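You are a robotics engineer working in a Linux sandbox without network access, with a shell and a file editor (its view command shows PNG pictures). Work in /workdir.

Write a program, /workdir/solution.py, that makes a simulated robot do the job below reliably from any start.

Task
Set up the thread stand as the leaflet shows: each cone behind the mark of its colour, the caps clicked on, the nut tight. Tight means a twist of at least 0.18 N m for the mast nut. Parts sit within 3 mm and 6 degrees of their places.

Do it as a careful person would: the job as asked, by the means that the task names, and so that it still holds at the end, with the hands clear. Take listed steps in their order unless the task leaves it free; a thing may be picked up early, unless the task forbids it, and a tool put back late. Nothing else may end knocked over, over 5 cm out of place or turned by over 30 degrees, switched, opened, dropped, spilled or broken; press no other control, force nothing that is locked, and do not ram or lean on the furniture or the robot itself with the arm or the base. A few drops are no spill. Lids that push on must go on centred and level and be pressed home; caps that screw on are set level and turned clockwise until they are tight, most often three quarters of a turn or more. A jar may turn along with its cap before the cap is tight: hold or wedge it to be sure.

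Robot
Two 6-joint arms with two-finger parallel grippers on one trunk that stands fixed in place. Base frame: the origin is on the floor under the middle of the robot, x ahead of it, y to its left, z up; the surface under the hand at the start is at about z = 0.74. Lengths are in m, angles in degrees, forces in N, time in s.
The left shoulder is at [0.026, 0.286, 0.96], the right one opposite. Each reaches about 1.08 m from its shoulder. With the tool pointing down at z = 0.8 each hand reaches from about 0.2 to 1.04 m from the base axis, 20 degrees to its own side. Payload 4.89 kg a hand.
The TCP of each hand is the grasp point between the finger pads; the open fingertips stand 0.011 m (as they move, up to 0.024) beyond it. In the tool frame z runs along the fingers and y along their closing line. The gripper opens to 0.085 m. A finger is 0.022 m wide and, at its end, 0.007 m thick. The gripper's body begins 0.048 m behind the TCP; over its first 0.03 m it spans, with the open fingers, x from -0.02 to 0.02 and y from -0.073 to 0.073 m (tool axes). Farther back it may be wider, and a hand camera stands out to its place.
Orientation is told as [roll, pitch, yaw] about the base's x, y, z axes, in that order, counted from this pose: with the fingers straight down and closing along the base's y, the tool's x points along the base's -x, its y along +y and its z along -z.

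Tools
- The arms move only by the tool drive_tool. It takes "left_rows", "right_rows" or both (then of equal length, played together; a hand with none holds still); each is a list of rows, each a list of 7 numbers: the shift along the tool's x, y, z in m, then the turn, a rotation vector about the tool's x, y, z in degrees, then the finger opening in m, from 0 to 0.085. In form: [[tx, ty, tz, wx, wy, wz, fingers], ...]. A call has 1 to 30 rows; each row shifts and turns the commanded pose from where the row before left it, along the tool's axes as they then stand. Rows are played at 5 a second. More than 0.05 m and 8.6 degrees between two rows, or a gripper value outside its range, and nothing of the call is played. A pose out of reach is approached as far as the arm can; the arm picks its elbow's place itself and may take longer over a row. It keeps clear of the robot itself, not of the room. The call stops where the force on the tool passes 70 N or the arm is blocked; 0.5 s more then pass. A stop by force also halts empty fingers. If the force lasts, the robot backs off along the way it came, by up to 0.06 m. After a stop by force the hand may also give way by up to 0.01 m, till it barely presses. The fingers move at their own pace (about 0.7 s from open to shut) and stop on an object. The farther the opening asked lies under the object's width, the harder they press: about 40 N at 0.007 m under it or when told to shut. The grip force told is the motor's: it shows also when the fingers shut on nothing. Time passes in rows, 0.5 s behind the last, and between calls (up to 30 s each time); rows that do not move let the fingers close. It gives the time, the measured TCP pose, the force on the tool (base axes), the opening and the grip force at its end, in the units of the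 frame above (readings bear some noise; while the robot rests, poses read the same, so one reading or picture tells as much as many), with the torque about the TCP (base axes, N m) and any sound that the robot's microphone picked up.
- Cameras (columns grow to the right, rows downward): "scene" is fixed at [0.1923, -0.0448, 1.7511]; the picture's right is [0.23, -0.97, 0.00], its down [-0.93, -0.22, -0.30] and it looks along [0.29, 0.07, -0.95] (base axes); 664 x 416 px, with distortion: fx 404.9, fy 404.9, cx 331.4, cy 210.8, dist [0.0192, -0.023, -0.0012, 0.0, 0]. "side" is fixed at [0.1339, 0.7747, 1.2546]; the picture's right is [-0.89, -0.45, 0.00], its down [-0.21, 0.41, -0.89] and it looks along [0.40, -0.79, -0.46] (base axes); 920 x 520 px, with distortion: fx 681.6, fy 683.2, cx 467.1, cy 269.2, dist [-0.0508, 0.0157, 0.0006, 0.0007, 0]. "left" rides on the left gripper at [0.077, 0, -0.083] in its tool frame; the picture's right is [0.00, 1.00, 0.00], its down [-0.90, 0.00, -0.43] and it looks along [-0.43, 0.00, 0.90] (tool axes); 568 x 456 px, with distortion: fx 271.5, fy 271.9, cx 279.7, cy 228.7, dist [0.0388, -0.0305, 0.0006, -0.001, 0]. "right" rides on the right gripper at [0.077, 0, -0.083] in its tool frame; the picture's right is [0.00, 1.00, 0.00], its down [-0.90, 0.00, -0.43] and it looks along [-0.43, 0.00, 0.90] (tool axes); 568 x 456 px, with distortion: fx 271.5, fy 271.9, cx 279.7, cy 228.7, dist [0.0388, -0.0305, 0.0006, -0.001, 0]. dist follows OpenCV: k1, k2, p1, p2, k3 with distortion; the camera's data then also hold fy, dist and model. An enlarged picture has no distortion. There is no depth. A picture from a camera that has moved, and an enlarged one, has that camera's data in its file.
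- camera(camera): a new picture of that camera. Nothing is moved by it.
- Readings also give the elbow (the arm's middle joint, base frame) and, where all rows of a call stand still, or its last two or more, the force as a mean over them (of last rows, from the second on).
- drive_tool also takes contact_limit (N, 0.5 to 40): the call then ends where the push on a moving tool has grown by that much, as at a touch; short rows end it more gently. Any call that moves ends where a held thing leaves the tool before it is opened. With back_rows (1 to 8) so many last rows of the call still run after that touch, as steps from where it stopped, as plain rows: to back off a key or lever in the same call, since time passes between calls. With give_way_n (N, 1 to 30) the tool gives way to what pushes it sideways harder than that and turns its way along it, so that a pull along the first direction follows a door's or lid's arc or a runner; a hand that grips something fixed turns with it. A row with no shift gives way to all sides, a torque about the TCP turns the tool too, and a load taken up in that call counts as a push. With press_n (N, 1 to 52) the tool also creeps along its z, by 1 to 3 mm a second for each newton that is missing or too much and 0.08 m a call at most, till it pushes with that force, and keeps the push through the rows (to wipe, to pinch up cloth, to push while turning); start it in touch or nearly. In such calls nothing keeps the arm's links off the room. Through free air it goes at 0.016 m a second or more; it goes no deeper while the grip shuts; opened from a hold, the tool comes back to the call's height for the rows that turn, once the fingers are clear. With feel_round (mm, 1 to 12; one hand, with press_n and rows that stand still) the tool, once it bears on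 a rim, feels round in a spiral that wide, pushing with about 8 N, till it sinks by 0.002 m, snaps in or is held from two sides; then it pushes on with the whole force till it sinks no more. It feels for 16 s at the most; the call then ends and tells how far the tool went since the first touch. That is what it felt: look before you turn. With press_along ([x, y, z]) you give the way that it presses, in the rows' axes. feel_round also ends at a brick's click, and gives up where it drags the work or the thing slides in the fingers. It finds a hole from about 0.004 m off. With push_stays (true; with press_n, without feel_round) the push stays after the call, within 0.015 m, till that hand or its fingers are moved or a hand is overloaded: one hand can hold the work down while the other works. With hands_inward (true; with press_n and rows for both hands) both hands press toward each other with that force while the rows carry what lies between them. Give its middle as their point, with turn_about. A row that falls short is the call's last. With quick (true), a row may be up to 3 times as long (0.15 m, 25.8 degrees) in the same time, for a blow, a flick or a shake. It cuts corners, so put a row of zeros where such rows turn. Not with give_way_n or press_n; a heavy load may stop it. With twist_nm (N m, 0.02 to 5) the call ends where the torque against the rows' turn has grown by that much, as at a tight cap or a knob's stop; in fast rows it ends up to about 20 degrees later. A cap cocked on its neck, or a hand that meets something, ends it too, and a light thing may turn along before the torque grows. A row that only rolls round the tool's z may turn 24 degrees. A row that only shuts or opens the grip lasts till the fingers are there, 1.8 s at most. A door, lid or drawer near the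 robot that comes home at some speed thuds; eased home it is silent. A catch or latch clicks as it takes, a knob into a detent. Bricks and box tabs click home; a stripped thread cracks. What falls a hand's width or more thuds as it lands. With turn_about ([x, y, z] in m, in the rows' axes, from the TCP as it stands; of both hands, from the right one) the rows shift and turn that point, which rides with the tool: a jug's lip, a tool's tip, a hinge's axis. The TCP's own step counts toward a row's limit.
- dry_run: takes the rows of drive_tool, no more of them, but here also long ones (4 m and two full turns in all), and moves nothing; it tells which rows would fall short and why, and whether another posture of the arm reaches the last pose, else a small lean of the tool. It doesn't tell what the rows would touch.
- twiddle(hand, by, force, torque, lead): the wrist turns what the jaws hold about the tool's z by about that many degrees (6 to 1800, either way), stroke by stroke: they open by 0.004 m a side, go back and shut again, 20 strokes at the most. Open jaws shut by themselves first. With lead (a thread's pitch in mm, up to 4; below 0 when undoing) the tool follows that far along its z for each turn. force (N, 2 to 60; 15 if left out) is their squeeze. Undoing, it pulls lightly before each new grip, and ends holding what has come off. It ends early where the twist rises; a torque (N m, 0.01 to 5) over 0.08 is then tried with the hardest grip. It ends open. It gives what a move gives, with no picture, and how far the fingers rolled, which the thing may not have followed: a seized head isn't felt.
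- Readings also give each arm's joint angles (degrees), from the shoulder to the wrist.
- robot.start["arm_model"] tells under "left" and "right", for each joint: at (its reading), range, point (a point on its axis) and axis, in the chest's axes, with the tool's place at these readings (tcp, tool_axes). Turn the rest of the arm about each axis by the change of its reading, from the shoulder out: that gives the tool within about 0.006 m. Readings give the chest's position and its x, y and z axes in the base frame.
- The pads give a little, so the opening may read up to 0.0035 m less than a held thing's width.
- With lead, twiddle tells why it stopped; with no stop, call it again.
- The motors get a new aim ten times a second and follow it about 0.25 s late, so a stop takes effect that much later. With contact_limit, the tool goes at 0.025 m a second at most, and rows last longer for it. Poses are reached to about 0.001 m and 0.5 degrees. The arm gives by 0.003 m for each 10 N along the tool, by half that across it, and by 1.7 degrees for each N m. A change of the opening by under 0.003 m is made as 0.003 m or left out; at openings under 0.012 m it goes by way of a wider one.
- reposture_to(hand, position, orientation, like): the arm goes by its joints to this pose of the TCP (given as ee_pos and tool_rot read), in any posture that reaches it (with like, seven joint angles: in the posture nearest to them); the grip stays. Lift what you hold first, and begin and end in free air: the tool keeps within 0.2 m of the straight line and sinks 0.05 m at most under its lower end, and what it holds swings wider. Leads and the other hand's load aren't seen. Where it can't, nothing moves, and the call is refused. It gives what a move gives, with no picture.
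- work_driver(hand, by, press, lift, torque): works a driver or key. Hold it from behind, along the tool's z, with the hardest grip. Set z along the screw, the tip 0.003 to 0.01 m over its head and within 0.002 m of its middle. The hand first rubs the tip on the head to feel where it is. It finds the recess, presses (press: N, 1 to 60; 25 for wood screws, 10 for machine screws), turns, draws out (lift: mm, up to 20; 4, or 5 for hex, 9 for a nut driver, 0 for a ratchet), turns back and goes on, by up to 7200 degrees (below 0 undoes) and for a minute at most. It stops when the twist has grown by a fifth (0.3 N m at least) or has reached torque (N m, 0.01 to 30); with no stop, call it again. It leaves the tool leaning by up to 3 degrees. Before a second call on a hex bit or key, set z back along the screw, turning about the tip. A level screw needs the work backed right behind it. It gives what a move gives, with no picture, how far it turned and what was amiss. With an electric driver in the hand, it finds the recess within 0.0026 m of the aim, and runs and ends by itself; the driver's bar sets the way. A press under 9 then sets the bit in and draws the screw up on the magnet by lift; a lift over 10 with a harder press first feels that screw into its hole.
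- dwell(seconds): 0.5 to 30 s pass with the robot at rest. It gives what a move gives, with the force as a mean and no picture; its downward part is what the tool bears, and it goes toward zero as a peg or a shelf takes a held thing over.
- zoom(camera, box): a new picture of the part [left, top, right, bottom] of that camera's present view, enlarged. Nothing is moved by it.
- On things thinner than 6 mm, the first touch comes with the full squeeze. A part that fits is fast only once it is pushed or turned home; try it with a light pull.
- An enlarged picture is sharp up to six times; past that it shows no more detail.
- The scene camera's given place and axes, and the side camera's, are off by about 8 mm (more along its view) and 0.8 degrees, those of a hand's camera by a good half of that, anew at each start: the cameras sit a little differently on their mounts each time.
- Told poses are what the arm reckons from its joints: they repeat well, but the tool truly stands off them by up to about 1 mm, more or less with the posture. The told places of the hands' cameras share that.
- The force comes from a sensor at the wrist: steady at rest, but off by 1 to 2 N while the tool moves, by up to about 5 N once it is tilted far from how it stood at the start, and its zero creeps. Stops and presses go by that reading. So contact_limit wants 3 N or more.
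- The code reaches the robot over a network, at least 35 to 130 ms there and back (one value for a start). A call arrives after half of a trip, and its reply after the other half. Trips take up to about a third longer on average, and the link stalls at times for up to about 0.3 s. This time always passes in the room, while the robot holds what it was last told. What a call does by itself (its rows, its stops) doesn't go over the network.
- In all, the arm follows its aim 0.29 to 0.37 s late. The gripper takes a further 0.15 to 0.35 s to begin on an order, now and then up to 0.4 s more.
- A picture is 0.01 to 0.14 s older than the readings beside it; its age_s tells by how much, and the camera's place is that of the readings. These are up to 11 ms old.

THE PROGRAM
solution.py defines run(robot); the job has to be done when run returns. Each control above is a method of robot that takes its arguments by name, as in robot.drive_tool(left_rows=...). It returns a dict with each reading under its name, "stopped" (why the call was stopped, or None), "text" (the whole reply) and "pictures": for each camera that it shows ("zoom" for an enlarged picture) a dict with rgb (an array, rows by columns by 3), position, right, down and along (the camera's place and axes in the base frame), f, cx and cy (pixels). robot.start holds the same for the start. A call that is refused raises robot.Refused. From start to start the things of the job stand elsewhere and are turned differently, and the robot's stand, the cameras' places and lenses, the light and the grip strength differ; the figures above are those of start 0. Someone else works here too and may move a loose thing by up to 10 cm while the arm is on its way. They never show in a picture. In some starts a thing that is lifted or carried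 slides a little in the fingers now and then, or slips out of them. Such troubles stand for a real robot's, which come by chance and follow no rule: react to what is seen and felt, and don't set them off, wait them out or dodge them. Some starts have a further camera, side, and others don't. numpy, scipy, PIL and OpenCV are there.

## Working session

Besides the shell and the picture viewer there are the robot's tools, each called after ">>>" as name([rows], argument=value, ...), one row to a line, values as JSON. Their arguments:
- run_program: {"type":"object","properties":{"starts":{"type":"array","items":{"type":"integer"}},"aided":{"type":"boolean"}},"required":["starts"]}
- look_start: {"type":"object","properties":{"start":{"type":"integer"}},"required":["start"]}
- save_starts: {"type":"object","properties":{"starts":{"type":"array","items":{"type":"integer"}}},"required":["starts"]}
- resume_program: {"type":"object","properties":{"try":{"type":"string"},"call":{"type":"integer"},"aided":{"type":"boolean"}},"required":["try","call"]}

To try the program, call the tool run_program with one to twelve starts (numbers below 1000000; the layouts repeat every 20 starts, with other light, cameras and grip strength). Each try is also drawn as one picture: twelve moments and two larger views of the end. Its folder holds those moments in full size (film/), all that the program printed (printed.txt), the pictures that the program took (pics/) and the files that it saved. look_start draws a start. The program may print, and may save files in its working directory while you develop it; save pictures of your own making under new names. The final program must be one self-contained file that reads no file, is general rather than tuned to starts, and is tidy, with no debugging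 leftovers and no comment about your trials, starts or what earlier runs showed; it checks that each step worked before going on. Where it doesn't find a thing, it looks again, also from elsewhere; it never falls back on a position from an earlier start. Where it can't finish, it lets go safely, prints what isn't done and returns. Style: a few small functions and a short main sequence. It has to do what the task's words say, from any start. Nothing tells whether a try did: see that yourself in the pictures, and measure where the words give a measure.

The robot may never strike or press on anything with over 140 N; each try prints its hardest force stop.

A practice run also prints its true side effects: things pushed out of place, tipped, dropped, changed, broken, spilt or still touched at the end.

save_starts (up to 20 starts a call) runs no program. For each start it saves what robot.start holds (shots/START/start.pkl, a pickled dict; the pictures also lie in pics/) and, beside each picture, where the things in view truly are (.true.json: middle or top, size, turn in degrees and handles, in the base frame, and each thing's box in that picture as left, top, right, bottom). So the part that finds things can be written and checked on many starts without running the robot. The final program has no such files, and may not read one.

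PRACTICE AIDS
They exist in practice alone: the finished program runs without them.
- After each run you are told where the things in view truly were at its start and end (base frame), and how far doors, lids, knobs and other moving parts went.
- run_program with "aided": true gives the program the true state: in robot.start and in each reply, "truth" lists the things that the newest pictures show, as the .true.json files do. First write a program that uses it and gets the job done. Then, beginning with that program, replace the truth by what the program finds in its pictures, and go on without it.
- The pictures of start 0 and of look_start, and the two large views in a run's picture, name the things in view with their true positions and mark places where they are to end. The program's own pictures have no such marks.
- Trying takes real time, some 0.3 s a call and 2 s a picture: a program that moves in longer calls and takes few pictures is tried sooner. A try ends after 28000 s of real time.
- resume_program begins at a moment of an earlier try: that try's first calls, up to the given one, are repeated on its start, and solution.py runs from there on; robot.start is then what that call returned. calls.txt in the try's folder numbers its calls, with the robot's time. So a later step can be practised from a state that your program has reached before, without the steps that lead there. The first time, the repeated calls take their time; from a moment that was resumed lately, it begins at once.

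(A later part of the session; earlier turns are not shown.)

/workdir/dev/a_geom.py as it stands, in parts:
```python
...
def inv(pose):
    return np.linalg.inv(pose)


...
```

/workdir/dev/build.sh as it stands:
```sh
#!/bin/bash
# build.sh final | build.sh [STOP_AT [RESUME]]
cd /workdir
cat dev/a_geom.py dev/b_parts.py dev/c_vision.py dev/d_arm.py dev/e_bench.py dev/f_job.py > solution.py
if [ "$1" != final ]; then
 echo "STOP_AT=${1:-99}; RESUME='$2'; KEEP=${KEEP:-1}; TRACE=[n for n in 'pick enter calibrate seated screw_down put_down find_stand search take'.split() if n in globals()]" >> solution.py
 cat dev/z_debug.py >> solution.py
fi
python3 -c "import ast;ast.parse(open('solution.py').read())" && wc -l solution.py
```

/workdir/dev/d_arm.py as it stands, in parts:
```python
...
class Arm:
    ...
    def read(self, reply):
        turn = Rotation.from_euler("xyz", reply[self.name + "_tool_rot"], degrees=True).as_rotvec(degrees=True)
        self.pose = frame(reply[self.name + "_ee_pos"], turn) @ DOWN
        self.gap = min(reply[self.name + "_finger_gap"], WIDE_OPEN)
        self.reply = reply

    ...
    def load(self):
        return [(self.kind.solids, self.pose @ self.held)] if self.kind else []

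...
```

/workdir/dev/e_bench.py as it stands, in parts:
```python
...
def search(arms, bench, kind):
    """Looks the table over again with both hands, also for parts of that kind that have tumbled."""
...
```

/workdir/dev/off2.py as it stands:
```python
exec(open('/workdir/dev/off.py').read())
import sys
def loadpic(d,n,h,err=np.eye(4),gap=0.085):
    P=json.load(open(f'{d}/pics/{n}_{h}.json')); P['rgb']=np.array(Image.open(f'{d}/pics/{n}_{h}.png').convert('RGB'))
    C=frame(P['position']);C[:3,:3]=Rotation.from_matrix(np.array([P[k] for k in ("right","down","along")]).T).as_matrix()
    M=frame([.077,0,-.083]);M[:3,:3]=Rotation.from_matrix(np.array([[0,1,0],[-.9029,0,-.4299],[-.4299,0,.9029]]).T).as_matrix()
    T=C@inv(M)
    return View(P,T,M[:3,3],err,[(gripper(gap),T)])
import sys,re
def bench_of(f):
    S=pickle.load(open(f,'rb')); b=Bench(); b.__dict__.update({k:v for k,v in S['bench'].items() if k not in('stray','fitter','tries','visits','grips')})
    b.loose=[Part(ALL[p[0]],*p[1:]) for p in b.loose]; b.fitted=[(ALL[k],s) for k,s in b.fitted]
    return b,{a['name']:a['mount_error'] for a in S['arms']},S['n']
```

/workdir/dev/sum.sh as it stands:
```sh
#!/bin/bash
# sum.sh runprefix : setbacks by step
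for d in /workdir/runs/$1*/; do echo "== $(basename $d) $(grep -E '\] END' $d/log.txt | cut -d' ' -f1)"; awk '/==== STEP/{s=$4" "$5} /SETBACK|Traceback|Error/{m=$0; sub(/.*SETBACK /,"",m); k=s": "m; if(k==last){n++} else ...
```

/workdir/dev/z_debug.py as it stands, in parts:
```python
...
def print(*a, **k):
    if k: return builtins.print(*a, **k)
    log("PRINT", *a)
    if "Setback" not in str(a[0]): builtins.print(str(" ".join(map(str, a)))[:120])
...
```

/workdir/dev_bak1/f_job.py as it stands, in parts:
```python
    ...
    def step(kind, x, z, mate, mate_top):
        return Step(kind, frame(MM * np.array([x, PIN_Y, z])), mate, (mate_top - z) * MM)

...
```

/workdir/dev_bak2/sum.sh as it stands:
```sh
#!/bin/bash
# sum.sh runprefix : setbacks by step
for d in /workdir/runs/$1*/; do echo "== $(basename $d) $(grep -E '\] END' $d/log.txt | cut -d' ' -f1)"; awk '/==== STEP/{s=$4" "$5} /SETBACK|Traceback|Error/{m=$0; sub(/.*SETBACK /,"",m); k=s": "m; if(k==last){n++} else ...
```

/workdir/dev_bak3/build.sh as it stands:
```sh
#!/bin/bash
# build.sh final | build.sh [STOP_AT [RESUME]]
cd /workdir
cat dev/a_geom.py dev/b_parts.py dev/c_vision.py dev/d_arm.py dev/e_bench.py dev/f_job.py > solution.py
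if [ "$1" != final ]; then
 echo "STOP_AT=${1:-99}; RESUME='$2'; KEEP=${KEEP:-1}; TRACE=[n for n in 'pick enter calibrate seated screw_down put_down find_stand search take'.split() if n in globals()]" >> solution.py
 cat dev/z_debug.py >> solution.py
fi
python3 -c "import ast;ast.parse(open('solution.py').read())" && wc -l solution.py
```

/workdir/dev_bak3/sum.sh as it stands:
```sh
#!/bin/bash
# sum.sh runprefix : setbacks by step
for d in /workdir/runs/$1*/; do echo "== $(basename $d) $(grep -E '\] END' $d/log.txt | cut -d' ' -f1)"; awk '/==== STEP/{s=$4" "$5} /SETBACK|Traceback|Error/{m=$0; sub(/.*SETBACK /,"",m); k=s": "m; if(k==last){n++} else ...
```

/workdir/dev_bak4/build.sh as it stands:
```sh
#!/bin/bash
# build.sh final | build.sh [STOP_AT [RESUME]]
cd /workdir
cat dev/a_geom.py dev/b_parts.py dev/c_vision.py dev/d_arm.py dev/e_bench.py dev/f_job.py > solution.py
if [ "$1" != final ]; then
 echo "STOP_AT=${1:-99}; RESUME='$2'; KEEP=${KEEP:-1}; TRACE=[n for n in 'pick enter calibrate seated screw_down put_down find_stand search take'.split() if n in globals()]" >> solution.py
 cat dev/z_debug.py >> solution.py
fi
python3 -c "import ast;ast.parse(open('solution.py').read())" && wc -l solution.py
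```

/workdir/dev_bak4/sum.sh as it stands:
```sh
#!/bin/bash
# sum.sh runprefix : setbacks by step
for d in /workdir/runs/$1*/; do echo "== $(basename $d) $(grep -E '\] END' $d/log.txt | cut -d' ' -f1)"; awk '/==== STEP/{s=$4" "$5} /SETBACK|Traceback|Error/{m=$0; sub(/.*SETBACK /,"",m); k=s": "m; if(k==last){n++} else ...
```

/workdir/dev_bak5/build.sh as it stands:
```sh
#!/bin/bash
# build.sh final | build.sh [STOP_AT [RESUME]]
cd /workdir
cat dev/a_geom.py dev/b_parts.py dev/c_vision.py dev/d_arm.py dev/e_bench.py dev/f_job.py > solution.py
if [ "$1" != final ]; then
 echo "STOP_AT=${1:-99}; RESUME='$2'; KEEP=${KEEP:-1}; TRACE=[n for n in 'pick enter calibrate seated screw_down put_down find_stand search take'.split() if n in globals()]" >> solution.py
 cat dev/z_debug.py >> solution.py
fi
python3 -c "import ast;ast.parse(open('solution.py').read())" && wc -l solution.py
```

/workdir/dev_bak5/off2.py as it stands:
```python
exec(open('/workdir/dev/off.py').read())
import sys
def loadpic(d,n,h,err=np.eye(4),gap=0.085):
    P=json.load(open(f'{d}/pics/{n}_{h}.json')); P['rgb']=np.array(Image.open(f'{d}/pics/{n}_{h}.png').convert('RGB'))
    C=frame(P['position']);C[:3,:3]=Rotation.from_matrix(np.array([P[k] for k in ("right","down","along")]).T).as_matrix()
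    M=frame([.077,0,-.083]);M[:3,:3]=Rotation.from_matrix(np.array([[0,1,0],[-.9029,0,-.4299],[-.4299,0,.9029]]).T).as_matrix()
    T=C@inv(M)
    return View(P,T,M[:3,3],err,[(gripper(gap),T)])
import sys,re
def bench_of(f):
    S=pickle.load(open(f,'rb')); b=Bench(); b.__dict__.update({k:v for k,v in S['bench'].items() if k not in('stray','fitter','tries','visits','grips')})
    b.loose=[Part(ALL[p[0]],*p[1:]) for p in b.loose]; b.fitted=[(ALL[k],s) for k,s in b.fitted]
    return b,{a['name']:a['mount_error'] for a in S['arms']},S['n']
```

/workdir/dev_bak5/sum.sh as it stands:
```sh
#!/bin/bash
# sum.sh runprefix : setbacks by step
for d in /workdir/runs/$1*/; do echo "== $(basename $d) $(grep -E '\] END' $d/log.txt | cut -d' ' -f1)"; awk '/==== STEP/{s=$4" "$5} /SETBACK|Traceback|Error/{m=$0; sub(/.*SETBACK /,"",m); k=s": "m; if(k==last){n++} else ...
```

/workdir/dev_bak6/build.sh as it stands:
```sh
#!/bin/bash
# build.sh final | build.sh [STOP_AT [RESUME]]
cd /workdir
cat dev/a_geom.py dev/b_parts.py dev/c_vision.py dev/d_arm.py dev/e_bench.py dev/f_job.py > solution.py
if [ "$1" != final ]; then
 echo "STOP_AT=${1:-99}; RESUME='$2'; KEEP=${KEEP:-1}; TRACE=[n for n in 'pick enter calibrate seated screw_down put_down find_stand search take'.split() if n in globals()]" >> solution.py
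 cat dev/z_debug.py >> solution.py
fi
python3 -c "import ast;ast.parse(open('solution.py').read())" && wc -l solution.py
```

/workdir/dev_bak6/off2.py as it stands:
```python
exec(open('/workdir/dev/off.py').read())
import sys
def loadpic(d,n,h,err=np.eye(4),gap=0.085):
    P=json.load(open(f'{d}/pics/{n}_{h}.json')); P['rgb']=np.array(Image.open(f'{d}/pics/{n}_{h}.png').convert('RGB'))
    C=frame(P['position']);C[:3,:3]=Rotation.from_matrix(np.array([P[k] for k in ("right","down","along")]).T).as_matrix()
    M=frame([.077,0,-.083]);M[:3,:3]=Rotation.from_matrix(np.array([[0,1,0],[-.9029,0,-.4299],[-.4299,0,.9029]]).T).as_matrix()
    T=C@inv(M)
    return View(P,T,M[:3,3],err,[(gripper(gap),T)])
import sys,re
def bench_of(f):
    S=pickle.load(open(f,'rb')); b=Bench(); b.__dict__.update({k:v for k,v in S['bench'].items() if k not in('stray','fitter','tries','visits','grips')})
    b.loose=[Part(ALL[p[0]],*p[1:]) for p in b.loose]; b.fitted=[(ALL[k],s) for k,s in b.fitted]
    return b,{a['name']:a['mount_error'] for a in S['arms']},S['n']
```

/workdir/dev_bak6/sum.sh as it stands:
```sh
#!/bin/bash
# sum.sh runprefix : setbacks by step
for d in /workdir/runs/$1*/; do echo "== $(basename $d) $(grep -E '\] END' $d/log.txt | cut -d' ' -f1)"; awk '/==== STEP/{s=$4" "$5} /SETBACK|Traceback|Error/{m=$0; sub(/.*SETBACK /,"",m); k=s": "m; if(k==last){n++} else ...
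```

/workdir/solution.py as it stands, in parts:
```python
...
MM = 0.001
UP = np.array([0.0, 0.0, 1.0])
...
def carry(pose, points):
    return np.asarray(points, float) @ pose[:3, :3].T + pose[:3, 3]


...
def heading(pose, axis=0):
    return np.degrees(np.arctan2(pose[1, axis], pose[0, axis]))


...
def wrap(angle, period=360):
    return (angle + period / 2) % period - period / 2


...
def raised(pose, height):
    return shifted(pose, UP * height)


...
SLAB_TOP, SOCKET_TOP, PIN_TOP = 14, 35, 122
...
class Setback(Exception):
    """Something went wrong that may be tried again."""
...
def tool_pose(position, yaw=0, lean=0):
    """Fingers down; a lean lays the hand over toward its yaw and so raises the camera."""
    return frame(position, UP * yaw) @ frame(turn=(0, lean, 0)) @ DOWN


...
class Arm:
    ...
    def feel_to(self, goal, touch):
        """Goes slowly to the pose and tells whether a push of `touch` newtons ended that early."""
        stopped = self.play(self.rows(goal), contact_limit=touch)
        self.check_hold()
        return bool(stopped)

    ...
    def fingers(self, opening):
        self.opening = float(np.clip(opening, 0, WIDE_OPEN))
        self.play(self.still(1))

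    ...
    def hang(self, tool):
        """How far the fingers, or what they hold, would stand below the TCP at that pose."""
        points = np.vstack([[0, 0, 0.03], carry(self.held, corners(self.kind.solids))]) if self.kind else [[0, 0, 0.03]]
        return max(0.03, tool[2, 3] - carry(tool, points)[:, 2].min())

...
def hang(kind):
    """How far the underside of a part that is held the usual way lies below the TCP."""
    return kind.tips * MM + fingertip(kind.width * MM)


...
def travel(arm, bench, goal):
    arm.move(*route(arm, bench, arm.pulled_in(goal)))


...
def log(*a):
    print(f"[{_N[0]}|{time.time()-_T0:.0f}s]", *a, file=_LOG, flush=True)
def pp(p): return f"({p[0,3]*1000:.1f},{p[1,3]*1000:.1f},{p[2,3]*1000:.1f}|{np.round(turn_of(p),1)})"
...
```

```bash
cd /workdir; python3 - <<'E'
import pickle
a=pickle.load(open('tmp/sr_dev_bak6.pkl','rb')); b=pickle.load(open('tmp/sr_dev.pkl','rb'))
for x,y in zip(a,b):
    if x[4]!=y[4] or (x[5]!=y[5] and 'start139' not in x[0]): print(x,y[4:])
print('139:',sum(x[5] for x in a if 'start139' in x[0]),sum(x[5] for x in b if 'start139' in x[0]))
print([ (y[0][4:],y[3],y[5]) for y in b if y[5]>3 and 'start139' not in y[0]])
E
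```

```text
('030_start41', 17, 2, 'mast rod', 0, 3) (0, 0)
('030_start41', 17, 3, 'mast rod', 0, 6) (0, 4)
('030_start45', 12, 1, 'cap', 6, 1) (6, 0)
('030_start45', 19, 2, 'nut', 6, 0) (4, 0)
('030_start54', 17, 1, 'mast rod', 6, 2) (6, 0)
('030_start54', 19, 1, 'nut', 7, 0) (6, 0)
('032_start77', 17, 1, 'mast rod', 0, 2) (0, 1)
('035_start83', 0, 1, 'cushion', 4, 11) (4, 9)
('035_start83', 0, 2, 'cushion', 2, 3) (2, 1)
('035_start83', 1, 1, 'cushion', 0, 7) (0, 5)
('035_start83', 1, 2, 'cushion', 5, 9) (5, 6)
('035_start83', 1, 3, 'cushion', 0, 13) (0, 7)
('035_start83', 1, 4, 'cushion', 0, 16) (0, 15)
('035_start83', 1, 6, 'cushion', 0, 4) (0, 3)
('035_start83', 1, 7, 'cushion', 0, 13) (0, 12)
('035_start83', 1, 10, 'cushion', 0, 7) (0, 6)
('035_start83', 1, 11, 'cushion', 0, 6) (0, 4)
('035_start83', 1, 12, 'cushion', 0, 10) (0, 6)
('035_start83', 1, 13, 'cushion', 0, 10) (0, 5)
139: 33 24
[('start41', 'mast rod', 4), ('start45', 'nut', 5), ('start50', 'cushion', 8), ('start50', 'cap', 6), ('start54', 'cap', 6), ('start54', 'nut', 4), ('start54', 'nut', 5), ('start56', 'cap', 5), ('start68', 'holder', 6), ('start89', 'holder', 6), ('start83', 'cushion', 9), ('start83', 'cushion', 5), ('start83', 'cushion', 6), ('start83', 'cushion', 7), ('start83', 'cushion', 15), ('start83', 'cushion', 11), ('start83', 'cushion', 12), ('start83', 'cushion', 12), ('start83', 'cushion', 11), ('start83', 'cushion', 6), ('start83', 'cushion', 4), ('start83', 'cushion', 6), ('start83', 'cushion', 5), ('start93', 'holder', 8), ('start145', 'holder', 4)]
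```

```bash
cd /workdir; KEEP=0 dev/build.sh 18 /workdir/runs/040_start139/state17.pkl; grep -n "RESUME=" solution.py | cut -c1-120; for s in 102 147; do grep -E "==== STEP (1|9|13|19) .* try 0" runs/040_start$s/log.txt | cut -c1-60; done
```

```text
1906 solution.py
1774:STOP_AT=18; RESUME='/workdir/runs/040_start139/state17.pkl'; KEEP=0; TRACE=[n for n in 'pick enter calibrate seated
[67|140s] ==== STEP 1 cushion try 0 loose: hol32,43 hol43,44
[255|425s] ==== STEP 9 green cone try 0 loose: gui31,7 cap37
[335|582s] ==== STEP 13 cap try 0 loose: gui31,7 cap37,-16 c
[464|898s] ==== STEP 19 nut try 0 loose: rac51,-19 nut55,-6
[67|137s] ==== STEP 1 cushion try 0 loose: hol44,28 hol54,40
[226|385s] ==== STEP 9 green cone try 0 loose: rac61,-32 cap
[307|533s] ==== STEP 13 cap try 0 loose: rac61,-32 cap38,-24
[444|846s] ==== STEP 19 nut try 0 loose: rac61,-31 nut74,-24
```

>>> resume_program(try="040_start139", call=466)

```text
start 139: the program ran to its end; ended at 715 s after 21 calls; force stops 0; side effects: none; picture: runs/041_start139/film.png
truly, at the start (base frame, m): thread stand base middle [0.475, -0.039, 0.801], turned -95.0 degrees; cone cushion middle [0.313, 0.277, 0.744], turned 14.0 degrees; cone holder middle [0.28, 0.155, 0.758], turned -131.0 degrees; thread cone middle [0.603, 0.201, 0.782], turned 134.0 degrees; cone cushion middle [0.367, 0.102, 0.744], turned -90.0 degrees; cone holder middle [0.62, 0.391, 0.758], turned -68.0 degrees; thread cone middle [0.446, 0.182, 0.782], turned -76.0 degrees; cone cushion middle [0.591, -0.064, 0.744], turned -83.0 degrees; cone holder middle [0.352, 0.352, 0.758], turned 60.0 degrees; thread cone middle [0.586, 0.291, 0.782], turned -90.0 degrees; cone cushion middle [0.451, -0.453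, 0.744], turned -173.0 degrees; cone holder middle [0.616, 0.047, 0.758], turned 2.0 degrees; thread cone middle [0.484, 0.297, 0.782], turned -89.0 degrees; mast foot middle [0.495, -0.279, 0.795], turned -82.0 degrees; mast rod middle [0.504, -0.338, 0.802], turned -82.0 degrees; thread guide bar middle [0.267, -0.089, 0.745], turned -87.0 degrees
truly, at the end (base frame, m): thread stand base middle [0.475, -0.039, 0.801], turned -95.0 degrees; cone cushion middle [0.478, -0.091, 0.758], turned 100.0 degrees; cone holder middle [0.479, -0.091, 0.781], turned -44.0 degrees; thread cone middle [0.493, 0.083, 0.805], turned 39.0 degrees; cone cushion middle [0.494, 0.082, 0.758], turned 175.0 degrees; cone holder middle [0.494, 0.082, 0.781], turned -162.0 degrees; thread cone middle [0.488, 0.013, 0.805], turned -171.0 degrees; cone cushion middle [0.488, 0.012, 0.758], turned -168.0 degrees; cone holder middle [0.473, -0.161, 0.781], turned 152.0 degrees; thread cone middle [0.479, -0.091, 0.805], turned -10.0 degrees; cone cushion middle [0.472, -0.161, 0.758], turned -74.0 degrees; cone holder middle [0.488, 0.013, 0.781], turned -92.0 degrees; thread cone middle [0.473, -0.161, 0.805], turned -5.0 degrees; mast foot middle [0.483, -0.039, 0.805], turned -95.0 degrees; mast rod middle [0.484, -0.039, 0.892], turned -95.0 degrees; thread guide bar middle [0.267, -0.089, 0.745], turned -87.0 degrees
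```

```bash
cd /workdir; KEEP=0 dev/build.sh 99; cat >> solution.py <<'E'
_install = install; _done = set()
def install(arm, bench, step):
    spots = {1: (87, -12), 13: (10, -27), 14: (-87, -28), 19: (-8, -29)}
    if step.number in spots and step.number not in _done:
        _done.add(step.number); kind = arm.kind
        p = carry(bench.stand, MM * np.array([*spots[step.number], SLAB_TOP]))
        tool = tool_pose(p + UP * (hang(kind) + (0.01 if step.number == 1 else 0.07)), wrap(heading(bench.stand) + 90, 180))
        if step.number > 1: tool = raised(tool, 0.06 if step.number < 19 else 0.13)
        travel(arm, bench, raised(tool, 0.03)); arm.feel_to(tool, 4)
        log("DROP", kind.name, pp(arm.pose))
        arm.fingers(kind.width * MM + 0.012); arm.kind = arm.held = None
        raise Setback(f"the {kind.name} was let fall")
    return _install(arm, bench, step)
E
sed -i 's/> 2700:/> 3300:/' solution.py
```

```text
1906 solution.py
```

>>> run_program(starts=[102,145])

```text
start 102: the program ran to its end; ended at 2003 s after 1397 calls; force stops 0; side effects: none; picture: runs/042_start102/film.png
truly, at the start (base frame, m): thread stand base middle [0.472, 0.07, 0.801], turned -90.0 degrees; cone cushion middle [0.57, 0.201, 0.744], turned -122.0 degrees; cone holder middle [0.315, 0.431, 0.758], turned 43.0 degrees; thread cone middle [0.58, 0.299, 0.782], turned -80.0 degrees; cone cushion middle [0.373, 0.066, 0.744], turned 81.0 degrees; cone holder middle [0.424, 0.44, 0.758], turned 90.0 degrees; thread cone middle [0.437, 0.308, 0.782], turned -84.0 degrees; cone cushion middle [0.286, -0.252, 0.744], turned -155.0 degrees; cone holder middle [0.571, 0.121, 0.758], turned -102.0 degrees; thread cone middle [0.638, 0.39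, 0.782], turned -66.0 degrees; cone cushion middle [0.372, -0.046, 0.744], turned -121.0 degrees; cone holder middle [0.369, 0.221, 0.758], turned -148.0 degrees; thread cone middle [0.519, 0.418, 0.782], turned -98.0 degrees; mast foot middle [0.505, -0.156, 0.795], turned -85.0 degrees; mast rod middle [0.511, -0.215, 0.802], turned -85.0 degrees; thread guide bar middle [0.305, 0.07, 0.745], turned -90.0 degrees
truly, at the end (base frame, m): thread stand base middle [0.472, 0.07, 0.801], turned -90.0 degrees; cone cushion middle [0.48, 0.192, 0.758], turned 117.0 degrees; cone holder middle [0.48, -0.051, 0.781], turned 19.0 degrees; thread cone middle [0.48, 0.192, 0.805], turned -169.0 degrees; cone cushion middle [0.48, 0.122, 0.758], turned 92.0 degrees; cone holder middle [0.48, 0.018, 0.781], turned 178.0 degrees; thread cone middle [0.48, 0.124, 0.805], turned -174.0 degrees; cone cushion middle [0.48, -0.052, 0.758], turned -69.0 degrees; cone holder middle [0.48, 0.123, 0.781], turned 156.0 degrees; thread cone middle [0.48, 0.017, 0.805], turned 23.0 degrees; cone cushion middle [0.48, 0.018, 0.758], turned -32.0 degrees; cone holder middle [0.48, 0.192, 0.781], turned 116.0 degrees; thread cone middle [0.48, -0.052, 0.805], turned -8.0 degrees; mast foot middle [0.505, -0.156, 0.795], turned -85.0 degrees; mast rod middle [0.511, -0.215, 0.802], turned -85.0 degrees; thread guide bar middle [0.305, 0.07, 0.745], turned -90.0 degrees
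cap not fitted; mast foot not fitted; mast rod not fitted; guide bar not fitted; nut not fitted

start 145: the program ran to its end; ended at 2794 s after 2193 calls; force stops 0; side effects: none; picture: runs/042_start145/film.png
truly, at the start (base frame, m): thread stand base middle [0.508, 0.04, 0.801], turned -90.0 degrees; cone cushion middle [0.642, 0.07, 0.744], turned 2.0 degrees; cone holder middle [0.352, 0.218, 0.758], turned -21.0 degrees; thread cone middle [0.624, 0.202, 0.782], turned -76.0 degrees; cone cushion middle [0.417, 0.134, 0.744], turned 91.0 degrees; cone holder middle [0.416, 0.029, 0.758], turned -149.0 degrees; thread cone middle [0.542, 0.254, 0.782], turned -92.0 degrees; cone cushion middle [0.629, -0.034, 0.744], turned -102.0 degrees; cone holder middle [0.396, 0.326, 0.758], turned -79.0 degrees; thread cone middle [0.651, 0.318, 0.782], turned -99.0 degrees; cone cushion middle [0.416, -0.089, 0.744], turned 100.0 degrees; cone holder middle [0.497, 0.439, 0.758], turned 5.0 degrees; thread cone middle [0.552, 0.333, 0.782], turned -90.0 degrees; mast foot middle [0.552, -0.188, 0.795], turned -89.0 degrees; mast rod middle [0.553, -0.248, 0.802], turned -89.0 degrees; thread guide bar middle [0.355, 0.034, 0.745], turned -90.0 degrees
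truly, at the end (base frame, m): thread stand base middle [0.508, 0.04, 0.801], turned -90.0 degrees; cone cushion middle [0.516, -0.083, 0.758], turned -161.0 degrees; cone holder middle [0.516, 0.091, 0.781], turned -115.0 degrees; thread cone middle [0.517, 0.162, 0.805], turned -166.0 degrees; cone cushion middle [0.517, 0.162, 0.758], turned 1.0 degrees; cone holder middle [0.517, 0.161, 0.781], turned 116.0 degrees; thread cone middle [0.517, 0.092, 0.805], turned 149.0 degrees; cone cushion middle [0.442, -0.285, 0.744], turned -38.0 degrees; cone holder middle [0.516, -0.013, 0.772], turned 18.0 degrees; thread cone middle [0.515, -0.014, 0.796], turned -12.0 degrees; cone cushion middle [0.516, 0.091, 0.758], turned 15.0 degrees; cone holder middle [0.516, -0.083, 0.781], turned 97.0 degrees; thread cone middle [0.516, -0.083, 0.805], turned 0.0 degrees; mast foot middle [0.552, -0.188, 0.795], turned -89.0 degrees; mast rod middle [0.553, -0.248, 0.802], turned -89.0 degrees; thread guide bar middle [0.355, 0.034, 0.745], turned -90.0 degrees
cap not fitted; mast foot not fitted; mast rod not fitted; guide bar not fitted; nut not fitted; a holder was not seen t
```

```bash
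cd /workdir; N=22 dev/sum.sh 042; grep -E "DROP|==== STEP (1|2|13|14) |measured (cap|cushion)|grip " runs/042_start145/log.txt | sed -n 3,40p | cut -c1-210
```

```text
== 042_start102 [1397|1773s]
  [110|172s] 1 cushion: no cushion where it seemed to be
  [392|554s] 12 cap: no cap where it seemed to be
  [593|869s] 14 cap: the left hand can't get at the cap
  [670|932s] 14 cap: the right hand can't get at the cap
  [707|987s] 14 cap: the fingers met something on the way to the cap
  [826|1126s] 15 cap: the left hand can't get at the cap
  [903|1180s] 15 cap: the right hand can't get at the cap
  [935|1220s] 15 cap: no cap where it seemed to be
  [1012|1272s] 15 cap: the left hand can't get at the cap
  [1091|1329s] 15 cap: the right hand can't get at the cap
  [1123|1377s] 15 cap: no cap where it seemed to be x7
  [1363|1719s] 15 cap: the left hand can't get at the cap
  [1394|1769s] 15 cap: no cap where it seemed to be
== 042_start145 [2193|2426s]
  [150|237s] 3 cushion: no cushion was found
  [242|380s] 6 holder: no holder where it seemed to be
  [327|489s] 7 holder: no holder where it seemed to be
  [504|752s] 12 cap: the cap missed the pin
  [672|980s] 14 cap: the left hand can't get at the cap
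  [753|1044s] 14 cap: the right hand can't get at the cap
  [790|1094s] 14 cap: the fingers met something on the way to the cap x2
  [904|1210s] 14 cap: the left hand can't get at the cap
  [936|1247s] 14 cap: a cushion is in the way
  [1004|1287s] 14 cap: the right hand can't get at the cap
  [1052|1335s] 14 cap: the left hand can't get at the cap
  [1083|1385s] 14 cap: no cap where it seemed to be x2
  [1161|1485s] 14 cap: a cap is in the way
  [1209|1509s] 14 cap: the left hand can't get at the cap
  [1240|1563s] 14 cap: no cap where it seemed to be
  [1356|1716s] 15 cap: the left hand can't get at the cap
  [1432|1775s] 15 cap: the right hand can't get at the cap
  [1509|1828s] 15 cap: the left hand can't get at the cap
  [1586|1882s] 15 cap: the right hand can't get at the cap
  [1618|1932s] 15 cap: no cap where it seemed to be
  [1652|1982s] 15 cap: a cap is in the way
  [1700|1998s] 15 cap: the left hand can't get at the cap
[54|88s] measured cushion 1 hub [417.8 134.6 745.1] tilt 0.0 head 173.0 
[67|110s] ==== STEP 1 cushion try 0 loose: hol50,44 cap39,-27 cap46,-29 cap47,-19 rac55,-22 nut65,-21 gre54,26 red66,32 cus63,-3 cus64,7 blu56,34 cus42,-9 hol42,3 cap38,-18 gui35,4 yel63,20 hol35,22 hol40,33
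[70|115s] measured cushion 1 hub [642.   69.9 745.1] tilt 0.0 head -178.3 
[71|115s] grip [-0.3   0.    0.07] crowd 0 0.7s
[73|118s] measured cushion 1 hub [642.2  70.3 745.4] tilt 0.1 head -176.4 
[78|127s] DROP cushion (495.7,-47.8,786.4|[   0.2 -180.    -0.2])
[81|130s] ==== STEP 1 cushion try 1 loose: hol50,44 cap39,-27 cap46,-29 cap47,-19 rac55,-22 nut65,-21 gre54,26 red66,32 blu56,34 cus42,-9 hol42,3 cap38,-18 gui35,4 hol35,22 hol40,33 yel63,20 cus63,-3
[111|177s] measured cushion 6 hub [415.9 -89.9 745.2] tilt 0.0 head 167.6 
[112|178s] grip [0.5  0.   0.07] crowd 0 0.7s
[114|181s] measured cushion 2 hub [416.2 -89.6 745.3] tilt 0.0 head 165.3 
[127|204s] ==== STEP 2 cushion try 0 loose: hol50,44 cap39,-27 cap47,-29 rac55,-22 nut65,-21 yel63,20 gre54,26 blu55,34 cus63,-3 red65,32 hol35,22 hol40,33 hol41,3 gui36,3 cap38,-18 cap47,-19
[130|208s] measured cushion 1 hub [629.5 -34.4 745.2] tilt 0.0 head 171.7 
[131|209s] grip [14.6   0.    0.07] crowd 0 0.7s
[133|211s] measured cushion 1 hub [629.5 -34.2 745.3] tilt 0.0 head 172.8 
[182|280s] measured cushion 8 hub [495.7 -48.9 759.2] tilt 0.0 head 161.4 
[183|281s] grip [-104.9     0.      0.07] crowd 589 0.8s
[185|284s] measured cushion 1 hub [495.8 -48.3 759.1] tilt 0.0 head 164.0 
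[205|323s] grip [-0.1   0.    0.04] crowd 0 0.4s
[224|353s] grip [-0.4   0.    0.04] crowd 0 0.4s
[276|426s] grip [ 45.1  -40.     0.05] crowd 0 1.6s
[279|429s] grip [-0.6   0.    0.04] crowd 0 0.5s
[362|533s] grip [ 30.   -40.     0.05] crowd 0 1.5s
[365|537s] grip [0.1  0.   0.04] crowd 0 0.5s
[384|564s] grip [0.2  0.   0.06] crowd 0 0.5s
[403|591s] grip [29.9   0.    0.06] crowd 0 0.5s
[422|623s] grip [-0.1   0.    0.06] crowd 0 0.5s
[471|694s] grip [-0.1   0.    0.06] crowd 0 0.4s
[491|729s] measured cap 1 hub [ 472.2 -192.6  749.9] tilt 0.0 head 168.8 
[492|730s] grip [-45.2    0.     0.03] crowd 0 0.6s
[494|733s] measured cap 1 hub [ 472.3 -192.3  749.6] tilt 0.1 head 151.5 
[520|806s] ==== STEP 13 cap try 0 loose: nut65,-21 cus59,-7 gui36,4 cap38,-18 cap39,-27 cap46,-29 rac55,-22
[523|810s] measured cap 1 hub [ 464.4 -286.7  749.8] tilt 0.0 head 163.7 
[524|811s] grip [-0.1   0.    0.03] crowd 0 0.5s
[526|813s] measured cap 1 hub [ 464.4 -286.7  749.6] tilt 0.1 head 169.3 
[531|820s] DROP cap (481.4,27.6,913.7|[  0.2 180.    0. ])
[534|823s] ==== STEP 13 cap try 1 loose: nut65,-21 cus59,-7 gui36,4 cap38,-18 rac55,-22 cap39,-26
[563|867s] measured cap 14 hub [ 379.3 -183.8  749.7] tilt 0.0 head 174.0 
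[564|868s] grip [-0.1   0.    0.03] crowd 0 0.9s
```

```bash
cd /workdir; cat > tmp/drops.py <<'E'
exec(open('/workdir/dev/off2.py').read())
out=[]
for f in sorted(glob.glob('runs/0[123][0-9]_*/log.txt')+glob.glob('runs/040_*/log.txt')):
    L=open(f).read().splitlines(); d=os.path.dirname(f)
    for i,l in enumerate(L):
        if 'SETBACK' in l and 'left the fingers' in l:
            ds=[x for x in L[max(0,i-12):i] if ' drive ' in x]
            st=sorted(glob.glob(d+'/state*.pkl'))
            if not ds or not st: continue
            S=pickle.load(open(st[len(st)//2],'rb'))['bench']['stand']
            p=np.array(re.search(r'\[([-0-9.]+), *([-0-9.]+), *([-0-9.]+)\]',ds[-1].split(' t ')[1]).groups(),float)
            q=carry(inv(S),p)*1000
            gap=np.linalg.norm(np.maximum(np.abs(q[:2])-(160,44),0))
            out.append((round(gap),d[5:],l.split('SETBACK')[1][5:-17],np.int32(q[:2]).tolist()))
print(len(out)); print(sorted(out)[:16])
E
python3 tmp/drops.py; sed -n 1,200p dev/d_arm.py | grep -n "def move" -A48
```

```text
47
[(0, '032_start86', 'cushion', [51, 8]), (0, '040_start170', 'cushion', [39, 42]), (10, '023_start52', 'yellow cone', [170, 9]), (12, '035_start95', 'nut', [68, 56]), (20, '040_start149', 'guide bar', [35, -64]), (25, '027_start49', 'guide bar', [37, -69]), (25, '032_start73', 'red cone', [-169, 66]), (36, '023_start49', 'blue cone', [-122, -79]), (45, '027_start44', 'cushion', [-127, 89]), (48, '023_start53', 'cushion', [30, 91]), (49, '032_start89', 'holder', [-43, -93]), (54, '023_start53', 'holder', [-190, -88]), (56, '040_start149', 'yellow cone', [-210, 67]), (63, '023_start47', 'green cone', [-223, 16]), (70, '026_start53', 'holder', [-124, 113]), (71, '032_start73', 'cap', [211, -93])]
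99:    def move(self, *goals, slack=0.006):
100-        """Goes through the poses, in free air."""
101-        for way in (goals, goals[-1:], goals[-1:]):
102-            stopped = self.play(self.rows(*way) + self.still(2))
103-            self.check_hold()
104-            miss = np.linalg.norm(self.pose[:3, 3] - goals[-1][:3, 3])
105-            stopped = stopped or np.linalg.norm(self.reply[self.name + "_force"]) > 15
106-            if stopped or miss < 0.0025:
107-                break
108-        if stopped or miss > slack:
109-            raise Setback(f"the {self.name} arm was held up")
110-
111-    def feel_to(self, goal, touch):
112-        """Goes slowly to the pose and tells whether a push of `touch` newtons ended that early."""
113-        stopped = self.play(self.rows(goal), contact_limit=touch)
114-        self.check_hold()
115-        return bool(stopped)
116-
117-    def lower(self, depth, touch):
118-        return self.feel_to(raised(self.pose, -depth), touch)
119-
120-    def rise(self, height):
121-        self.move(self.pulled_in(raised(self.pose, max(height - self.pose[2, 3], 0))), slack=0.03)
122-
123-    def press(self, force, rows=5, **options):
124-        self.play(self.still(rows), press_n=force, press_along=(-self.pose[2, :3]).tolist(), **options)
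125-        self.check_hold()
126-
127-    def roll(self, angle, lead=0, **options):
128-        """Turns the hand clockwise, sinking by `lead` a turn."""
129-        count = int(abs(angle) / 23.5) + 1
130-        row = [0, 0, lead * angle / 360 / count, 0, 0, float(angle / count), self.opening]
131-        return self.play([row] * count, **options)
132-
133-    def twist(self):
134-        return self.reply[self.name + "_ft_torque"][2]
135-
136-    def fingers(self, opening):
137-        self.opening = float(np.clip(opening, 0, WIDE_OPEN))
138-        self.play(self.still(1))
139-
140-    def check_hold(self):
141-        if self.kind and self.gap < self.opening + 1.5 * MM:
142-            name, self.kind, self.held = self.kind.name, None, None
143-            raise Setback(f"the {name} left the fingers")
144-
145-    def hang(self, tool):
146-        """How far the fingers, or what they hold, would stand below the TCP at that pose."""
147-        points = np.vstack([[0, 0, 0.03], carry(self.held, corners(self.kind.solids))]) if self.kind else [[0, 0, 0.03]]
```

View /workdir/runs/042_start102/film.png

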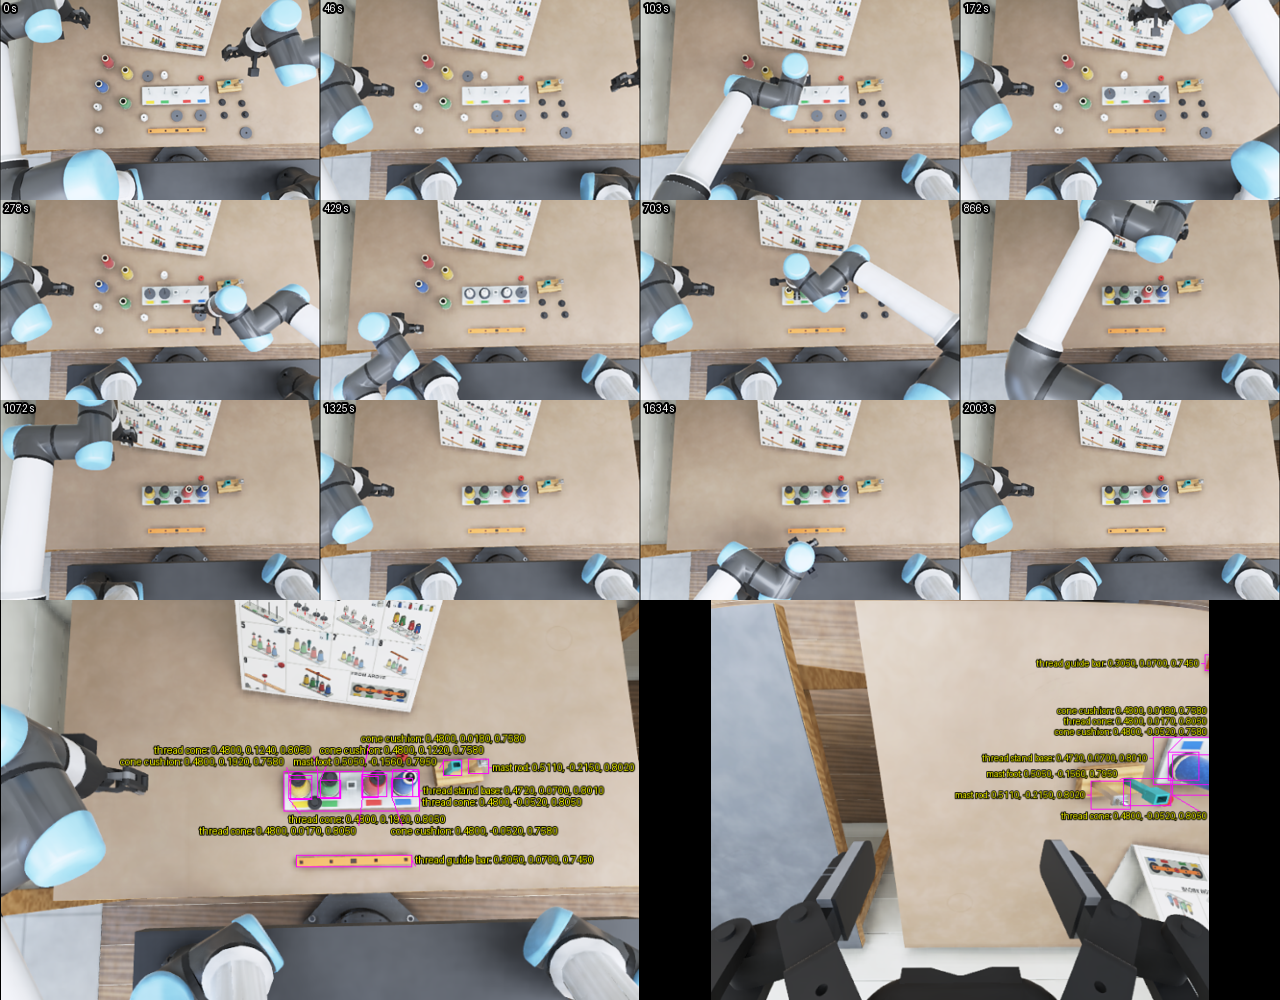

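```bash
cd /workdir; grep -E "DROP|==== STEP 1[345] |measured (cap|cushion)|grip |SETBACK|fit cap" runs/042_start102/log.txt | sed -n '/STEP 13 cap try 1/,$p' | grep -v "fit cap share 0.[7-9]" | sed 's/  */ /g' | cut -c1-150 | head -64; python3 -c "
import pickle;print(pickle.load(open('runs/042_start102/state14.pkl','rb'))['bench']['stand'].round(3))"
```

```text
[457|684s] ==== STEP 13 cap try 1 loose: cus61,-66 cap73,-65 cap22,12L cap64,-68 cap22,-15L nut55,-6 rac51,-19 gui30,7 cap37,-16 cap37,-26
[486|740s] measured cap 15 hub [ 371.4 -256.2 749.3] tilt 0.0 head -146.3 
[487|741s] grip [-0.3 0. 0.03] crowd 0 1.1s
[489|744s] measured cap 2 hub [ 371.6 -256.7 749.4] tilt 0.1 head -163.8 
[504|791s] ==== STEP 14 cap try 0 loose: cus61,-66 cap73,-65 cap64,-68 gui30,7 cap23,10L cap22,-15L nut55,-6 rac51,-19 cap45,6 cap37,-16
[507|795s] measured cap 1 hub [ 370.1 -157.4 749.6] tilt 0.0 head -147.2 
[508|796s] grip [-0.4 0. 0.03] crowd 0 0.5s
[510|798s] measured cap 1 hub [ 370.5 -157.9 749.5] tilt 0.1 head -165.6 
[515|807s] DROP cap (444.3,156.9,913.6|[ 0.2 -179.9 0.2])
[518|809s] ==== STEP 14 cap try 1 loose: cus61,-66 cap73,-65 cap64,-68 gui30,7 cap23,10L cap22,-15L nut55,-6 cap45,6 rac51,-18
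[548|858s] measured cap 15 hub [443.1 156.9 763.7] tilt 0.0 head 155.7 
[593|869s] SETBACK the left hand can't get at the cap
[595|870s] ==== STEP 14 cap try 2 loose: cus61,-66 cap73,-65 cap64,-68 cap22,-15L rac51,-19 nut55,-6 gui30,7 cap45,6 cap44,16
[625|919s] fit cap share 0.69 (437.4,157.6,772.0|[ 5.4 136.9 -1.4]) d (0.7,0.4,0.3|[-1.8 1. -1. ])
[625|921s] measured cap 15 hub [443.1 157. 763. ] tilt 0.0 head -156.8 
[670|932s] SETBACK the right hand can't get at the cap
[674|935s] ==== STEP 14 cap try 3 loose: cus61,-66 cap73,-65 cap64,-68 cap22,-15L cap22,17L cap22,-11L rac51,-18 nut55,-6 gui30,7 cap45,6 cap44,16
[702|978s] measured cap 14 hub [446.7 59.2 763.7] tilt 0.0 head 161.9 
[703|979s] grip [105. 0. 0.03] crowd 676 1.3s
[705|982s] fit cap share 0.69 (446.7,59.1,754.6|[ 0. 0. -161.1]) d (-0.0,0.1,-0.1|[-0. -0. -0.])
[705|982s] fit cap share 0.46 (442.7,52.2,770.5|[ 10.2 136.4 -3.1]) d (-1.2,-7.8,1.9|[-0. 0.5 -0. ])
[705|982s] fit cap share 0.47 (442.5,51.3,770.1|[ 10. 135.9 -3.1]) d (0.3,-0.9,0.2|[-0.1 -0.6 -0.1])
[705|983s] measured cap 2 hub [446.7 59.1 763.6] tilt 0.0 head -127.6 
[707|987s] SETBACK the fingers met something on the way to the cap
[709|991s] ==== STEP 14 cap try 4 loose: cus61,-66 cap73,-65 cap64,-68 cap22,-15L gui30,7 cap23,13L rac51,-18 cap22,-13L nut55,-6 cap44,15L cap45,6
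[739|1040s] measured cap 15 hub [446.7 58.9 763.1] tilt 0.0 head -155.2 
[741|1042s] grip [ 0. -20. 0.03] crowd 774 1.4s
[743|1044s] fit cap share 0.55 (437.9,58.4,770.7|[-16.8 136.3 6.2]) d (2.6,0.9,-2.0|[0.9 0.4 0.5])
[743|1044s] fit cap share 0.56 (437.7,58.3,771.0|[-16.8 136.6 6. ]) d (0.0,0.0,-0.4|[0.1 0.3 0. ])
[743|1044s] measured cap 2 hub [447.1 59. 762.8] tilt 0.1 head -172.4 
[757|1071s] measured cap 15 hub [ 347. -254.1 749.5] tilt 0.0 head -149.2 
[758|1072s] grip [-0.1 0. 0.03] crowd 0 1.0s
[760|1074s] measured cap 3 hub [ 347. -254.4 749.5] tilt 0.1 head -167.9 
[775|1109s] ==== STEP 15 cap try 0 loose: cus61,-66 cap73,-65 cap64,-68 cap22,-15L cap23,13L cap22,-13L cap52,3L nut55,-6 rac51,-18 gui30,7 cap44,16
[781|1115s] measured cap 1 hub [443.4 156.9 763.7] tilt 0.1 head 166.4 
[826|1126s] SETBACK the left hand can't get at the cap
[828|1127s] ==== STEP 15 cap try 1 loose: cus61,-66 cap73,-65 cap64,-68 cap22,-15L cap23,13L cap22,-13L cap52,3L nut55,-6 rac51,-18 gui30,7 cap44,16
[858|1168s] measured cap 15 hub [443.3 157. 763.1] tilt 0.0 head -162.4 
[903|1180s] SETBACK the right hand can't get at the cap
[905|1181s] ==== STEP 15 cap try 2 loose: cus61,-66 cap73,-65 cap23,13L cap22,-13L cap52,3L cap22,-14 cap64,-68 cap80,-66 nut55,-6 rac51,-19 gui30,7 c
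[935|1219s] fit cap share 0.31 (211.8,-122.5,756.6|[-47.7 86.9 43.3]) d (1.4,7.7,-5.1|[-5.5 -2.2 -0.5])
[935|1220s] fit cap share 0.25 (211.8,-122.7,756.5|[-47.3 87. 42.9]) d (0.1,-0.1,-0.2|[ 0.4 -0.1 0. ])
[935|1220s] SETBACK no cap where it seemed to be
[939|1222s] ==== STEP 15 cap try 3 loose: cus61,-66 cap73,-65 cap52,3L cap22,-14 cap64,-68 cap80,-66 gui30,7 cap23,13L rac52,-18 nut55,-6 cap44,15L
[967|1261s] measured cap 15 hub [443. 156.9 763.5] tilt 0.0 head 165.1 
[1012|1272s] SETBACK the left hand can't get at the cap
[1014|1273s] ==== STEP 15 cap try 4 loose: cus61,-66 cap73,-65 cap52,3L cap22,-14 cap64,-68 cap80,-66 cap23,13L rac51,-19 nut55,-6 gui30,7 cap44,16
[1043|1317s] measured cap 15 hub [443.2 156.9 763.2] tilt 0.0 head 171.4 
[1091|1329s] SETBACK the right hand can't get at the cap
[1093|1331s] ==== STEP 15 cap try 5 loose: cus61,-66 cap73,-65 cap52,3L cap64,-68 cap80,-66 cap23,13L rac51,-19 cap22,-13L nut55,-6 gui30,7 cap44,16
[1123|1377s] fit cap share 0.43 (211.0,112.9,757.2|[ 48.6 88.3 -43.1]) d (0.6,-10.0,-4.1|[ 7.6 -0.6 0.7])
[1123|1377s] fit cap share 0.43 (210.7,112.7,758.3|[ 49.3 88.1 -43.7]) d (-1.1,-0.3,-0.1|[0.8 0.1 0.1])
[1123|1377s] SETBACK no cap where it seemed to be
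[1127|1380s] ==== STEP 15 cap try 6 loose: cus61,-66 cap73,-65 cap52,3L cap64,-68 cap80,-66 cap23,13L cap22,-15L nut55,-6 rac51,-19 cap44,15L gui31,7
[1154|1420s] fit cap share 0.27 (640.1,-676.0,739.9|[ 0. -0. -0.]) d (1.4,6.6,-0.2|[ 0. -0. -0.])
[1154|1420s] fit cap share 0.29 (639.9,-682.8,740.2|[0. 0. 0.]) d (1.2,-0.2,0.1|[0. 0. 0.])
[1154|1420s] SETBACK no cap where it seemed to be
[1156|1422s] ==== STEP 15 cap try 7 loose: cus61,-66 cap73,-65 cap52,3L cap23,13L cap22,-15L nut55,-6 rac51,-19 gui30,7 cap44,15L
[1185|1464s] fit cap share 0.52 (210.7,150.3,755.9|[ 50.7 107.6 -29.6]) d (0.8,-11.4,-1.2|[-9. -1.2 -3.3])
[1185|1464s] fit cap share 0.55 (210.5,150.6,756.4|[ 50.5 108.3 -29.1]) d (-0.2,0.1,-0.5|[-0.4 0.6 -0.1])
[1185|1464s] measured cap 1 hub [215.8 144.6 752.3] tilt 117.3 head -48.6 
[1186|1464s] grip [-48.6 55. 0.05] crowd 0 0.2s
[1188|1468s] fit cap share 0.45 (215.8,148.7,755.6|[ 52.9 107.4 -31.1]) d (-1.5,2.7,4.7|[ 2.5 -0.2 0.9])
[1188|1468s] fit cap share 0.36 (217.6,149.4,755.4|[ 53.8 106.9 -31.9]) d (-0.0,1.9,0.6|[ 0.9 -0.2 0.3])
[[-0.001  1.     0.     0.473]
 [-1.    -0.001 -0.     0.069]
 [-0.    -0.     1.     0.74 ]
 [ 0.     0.     0.     1.   ]]
```

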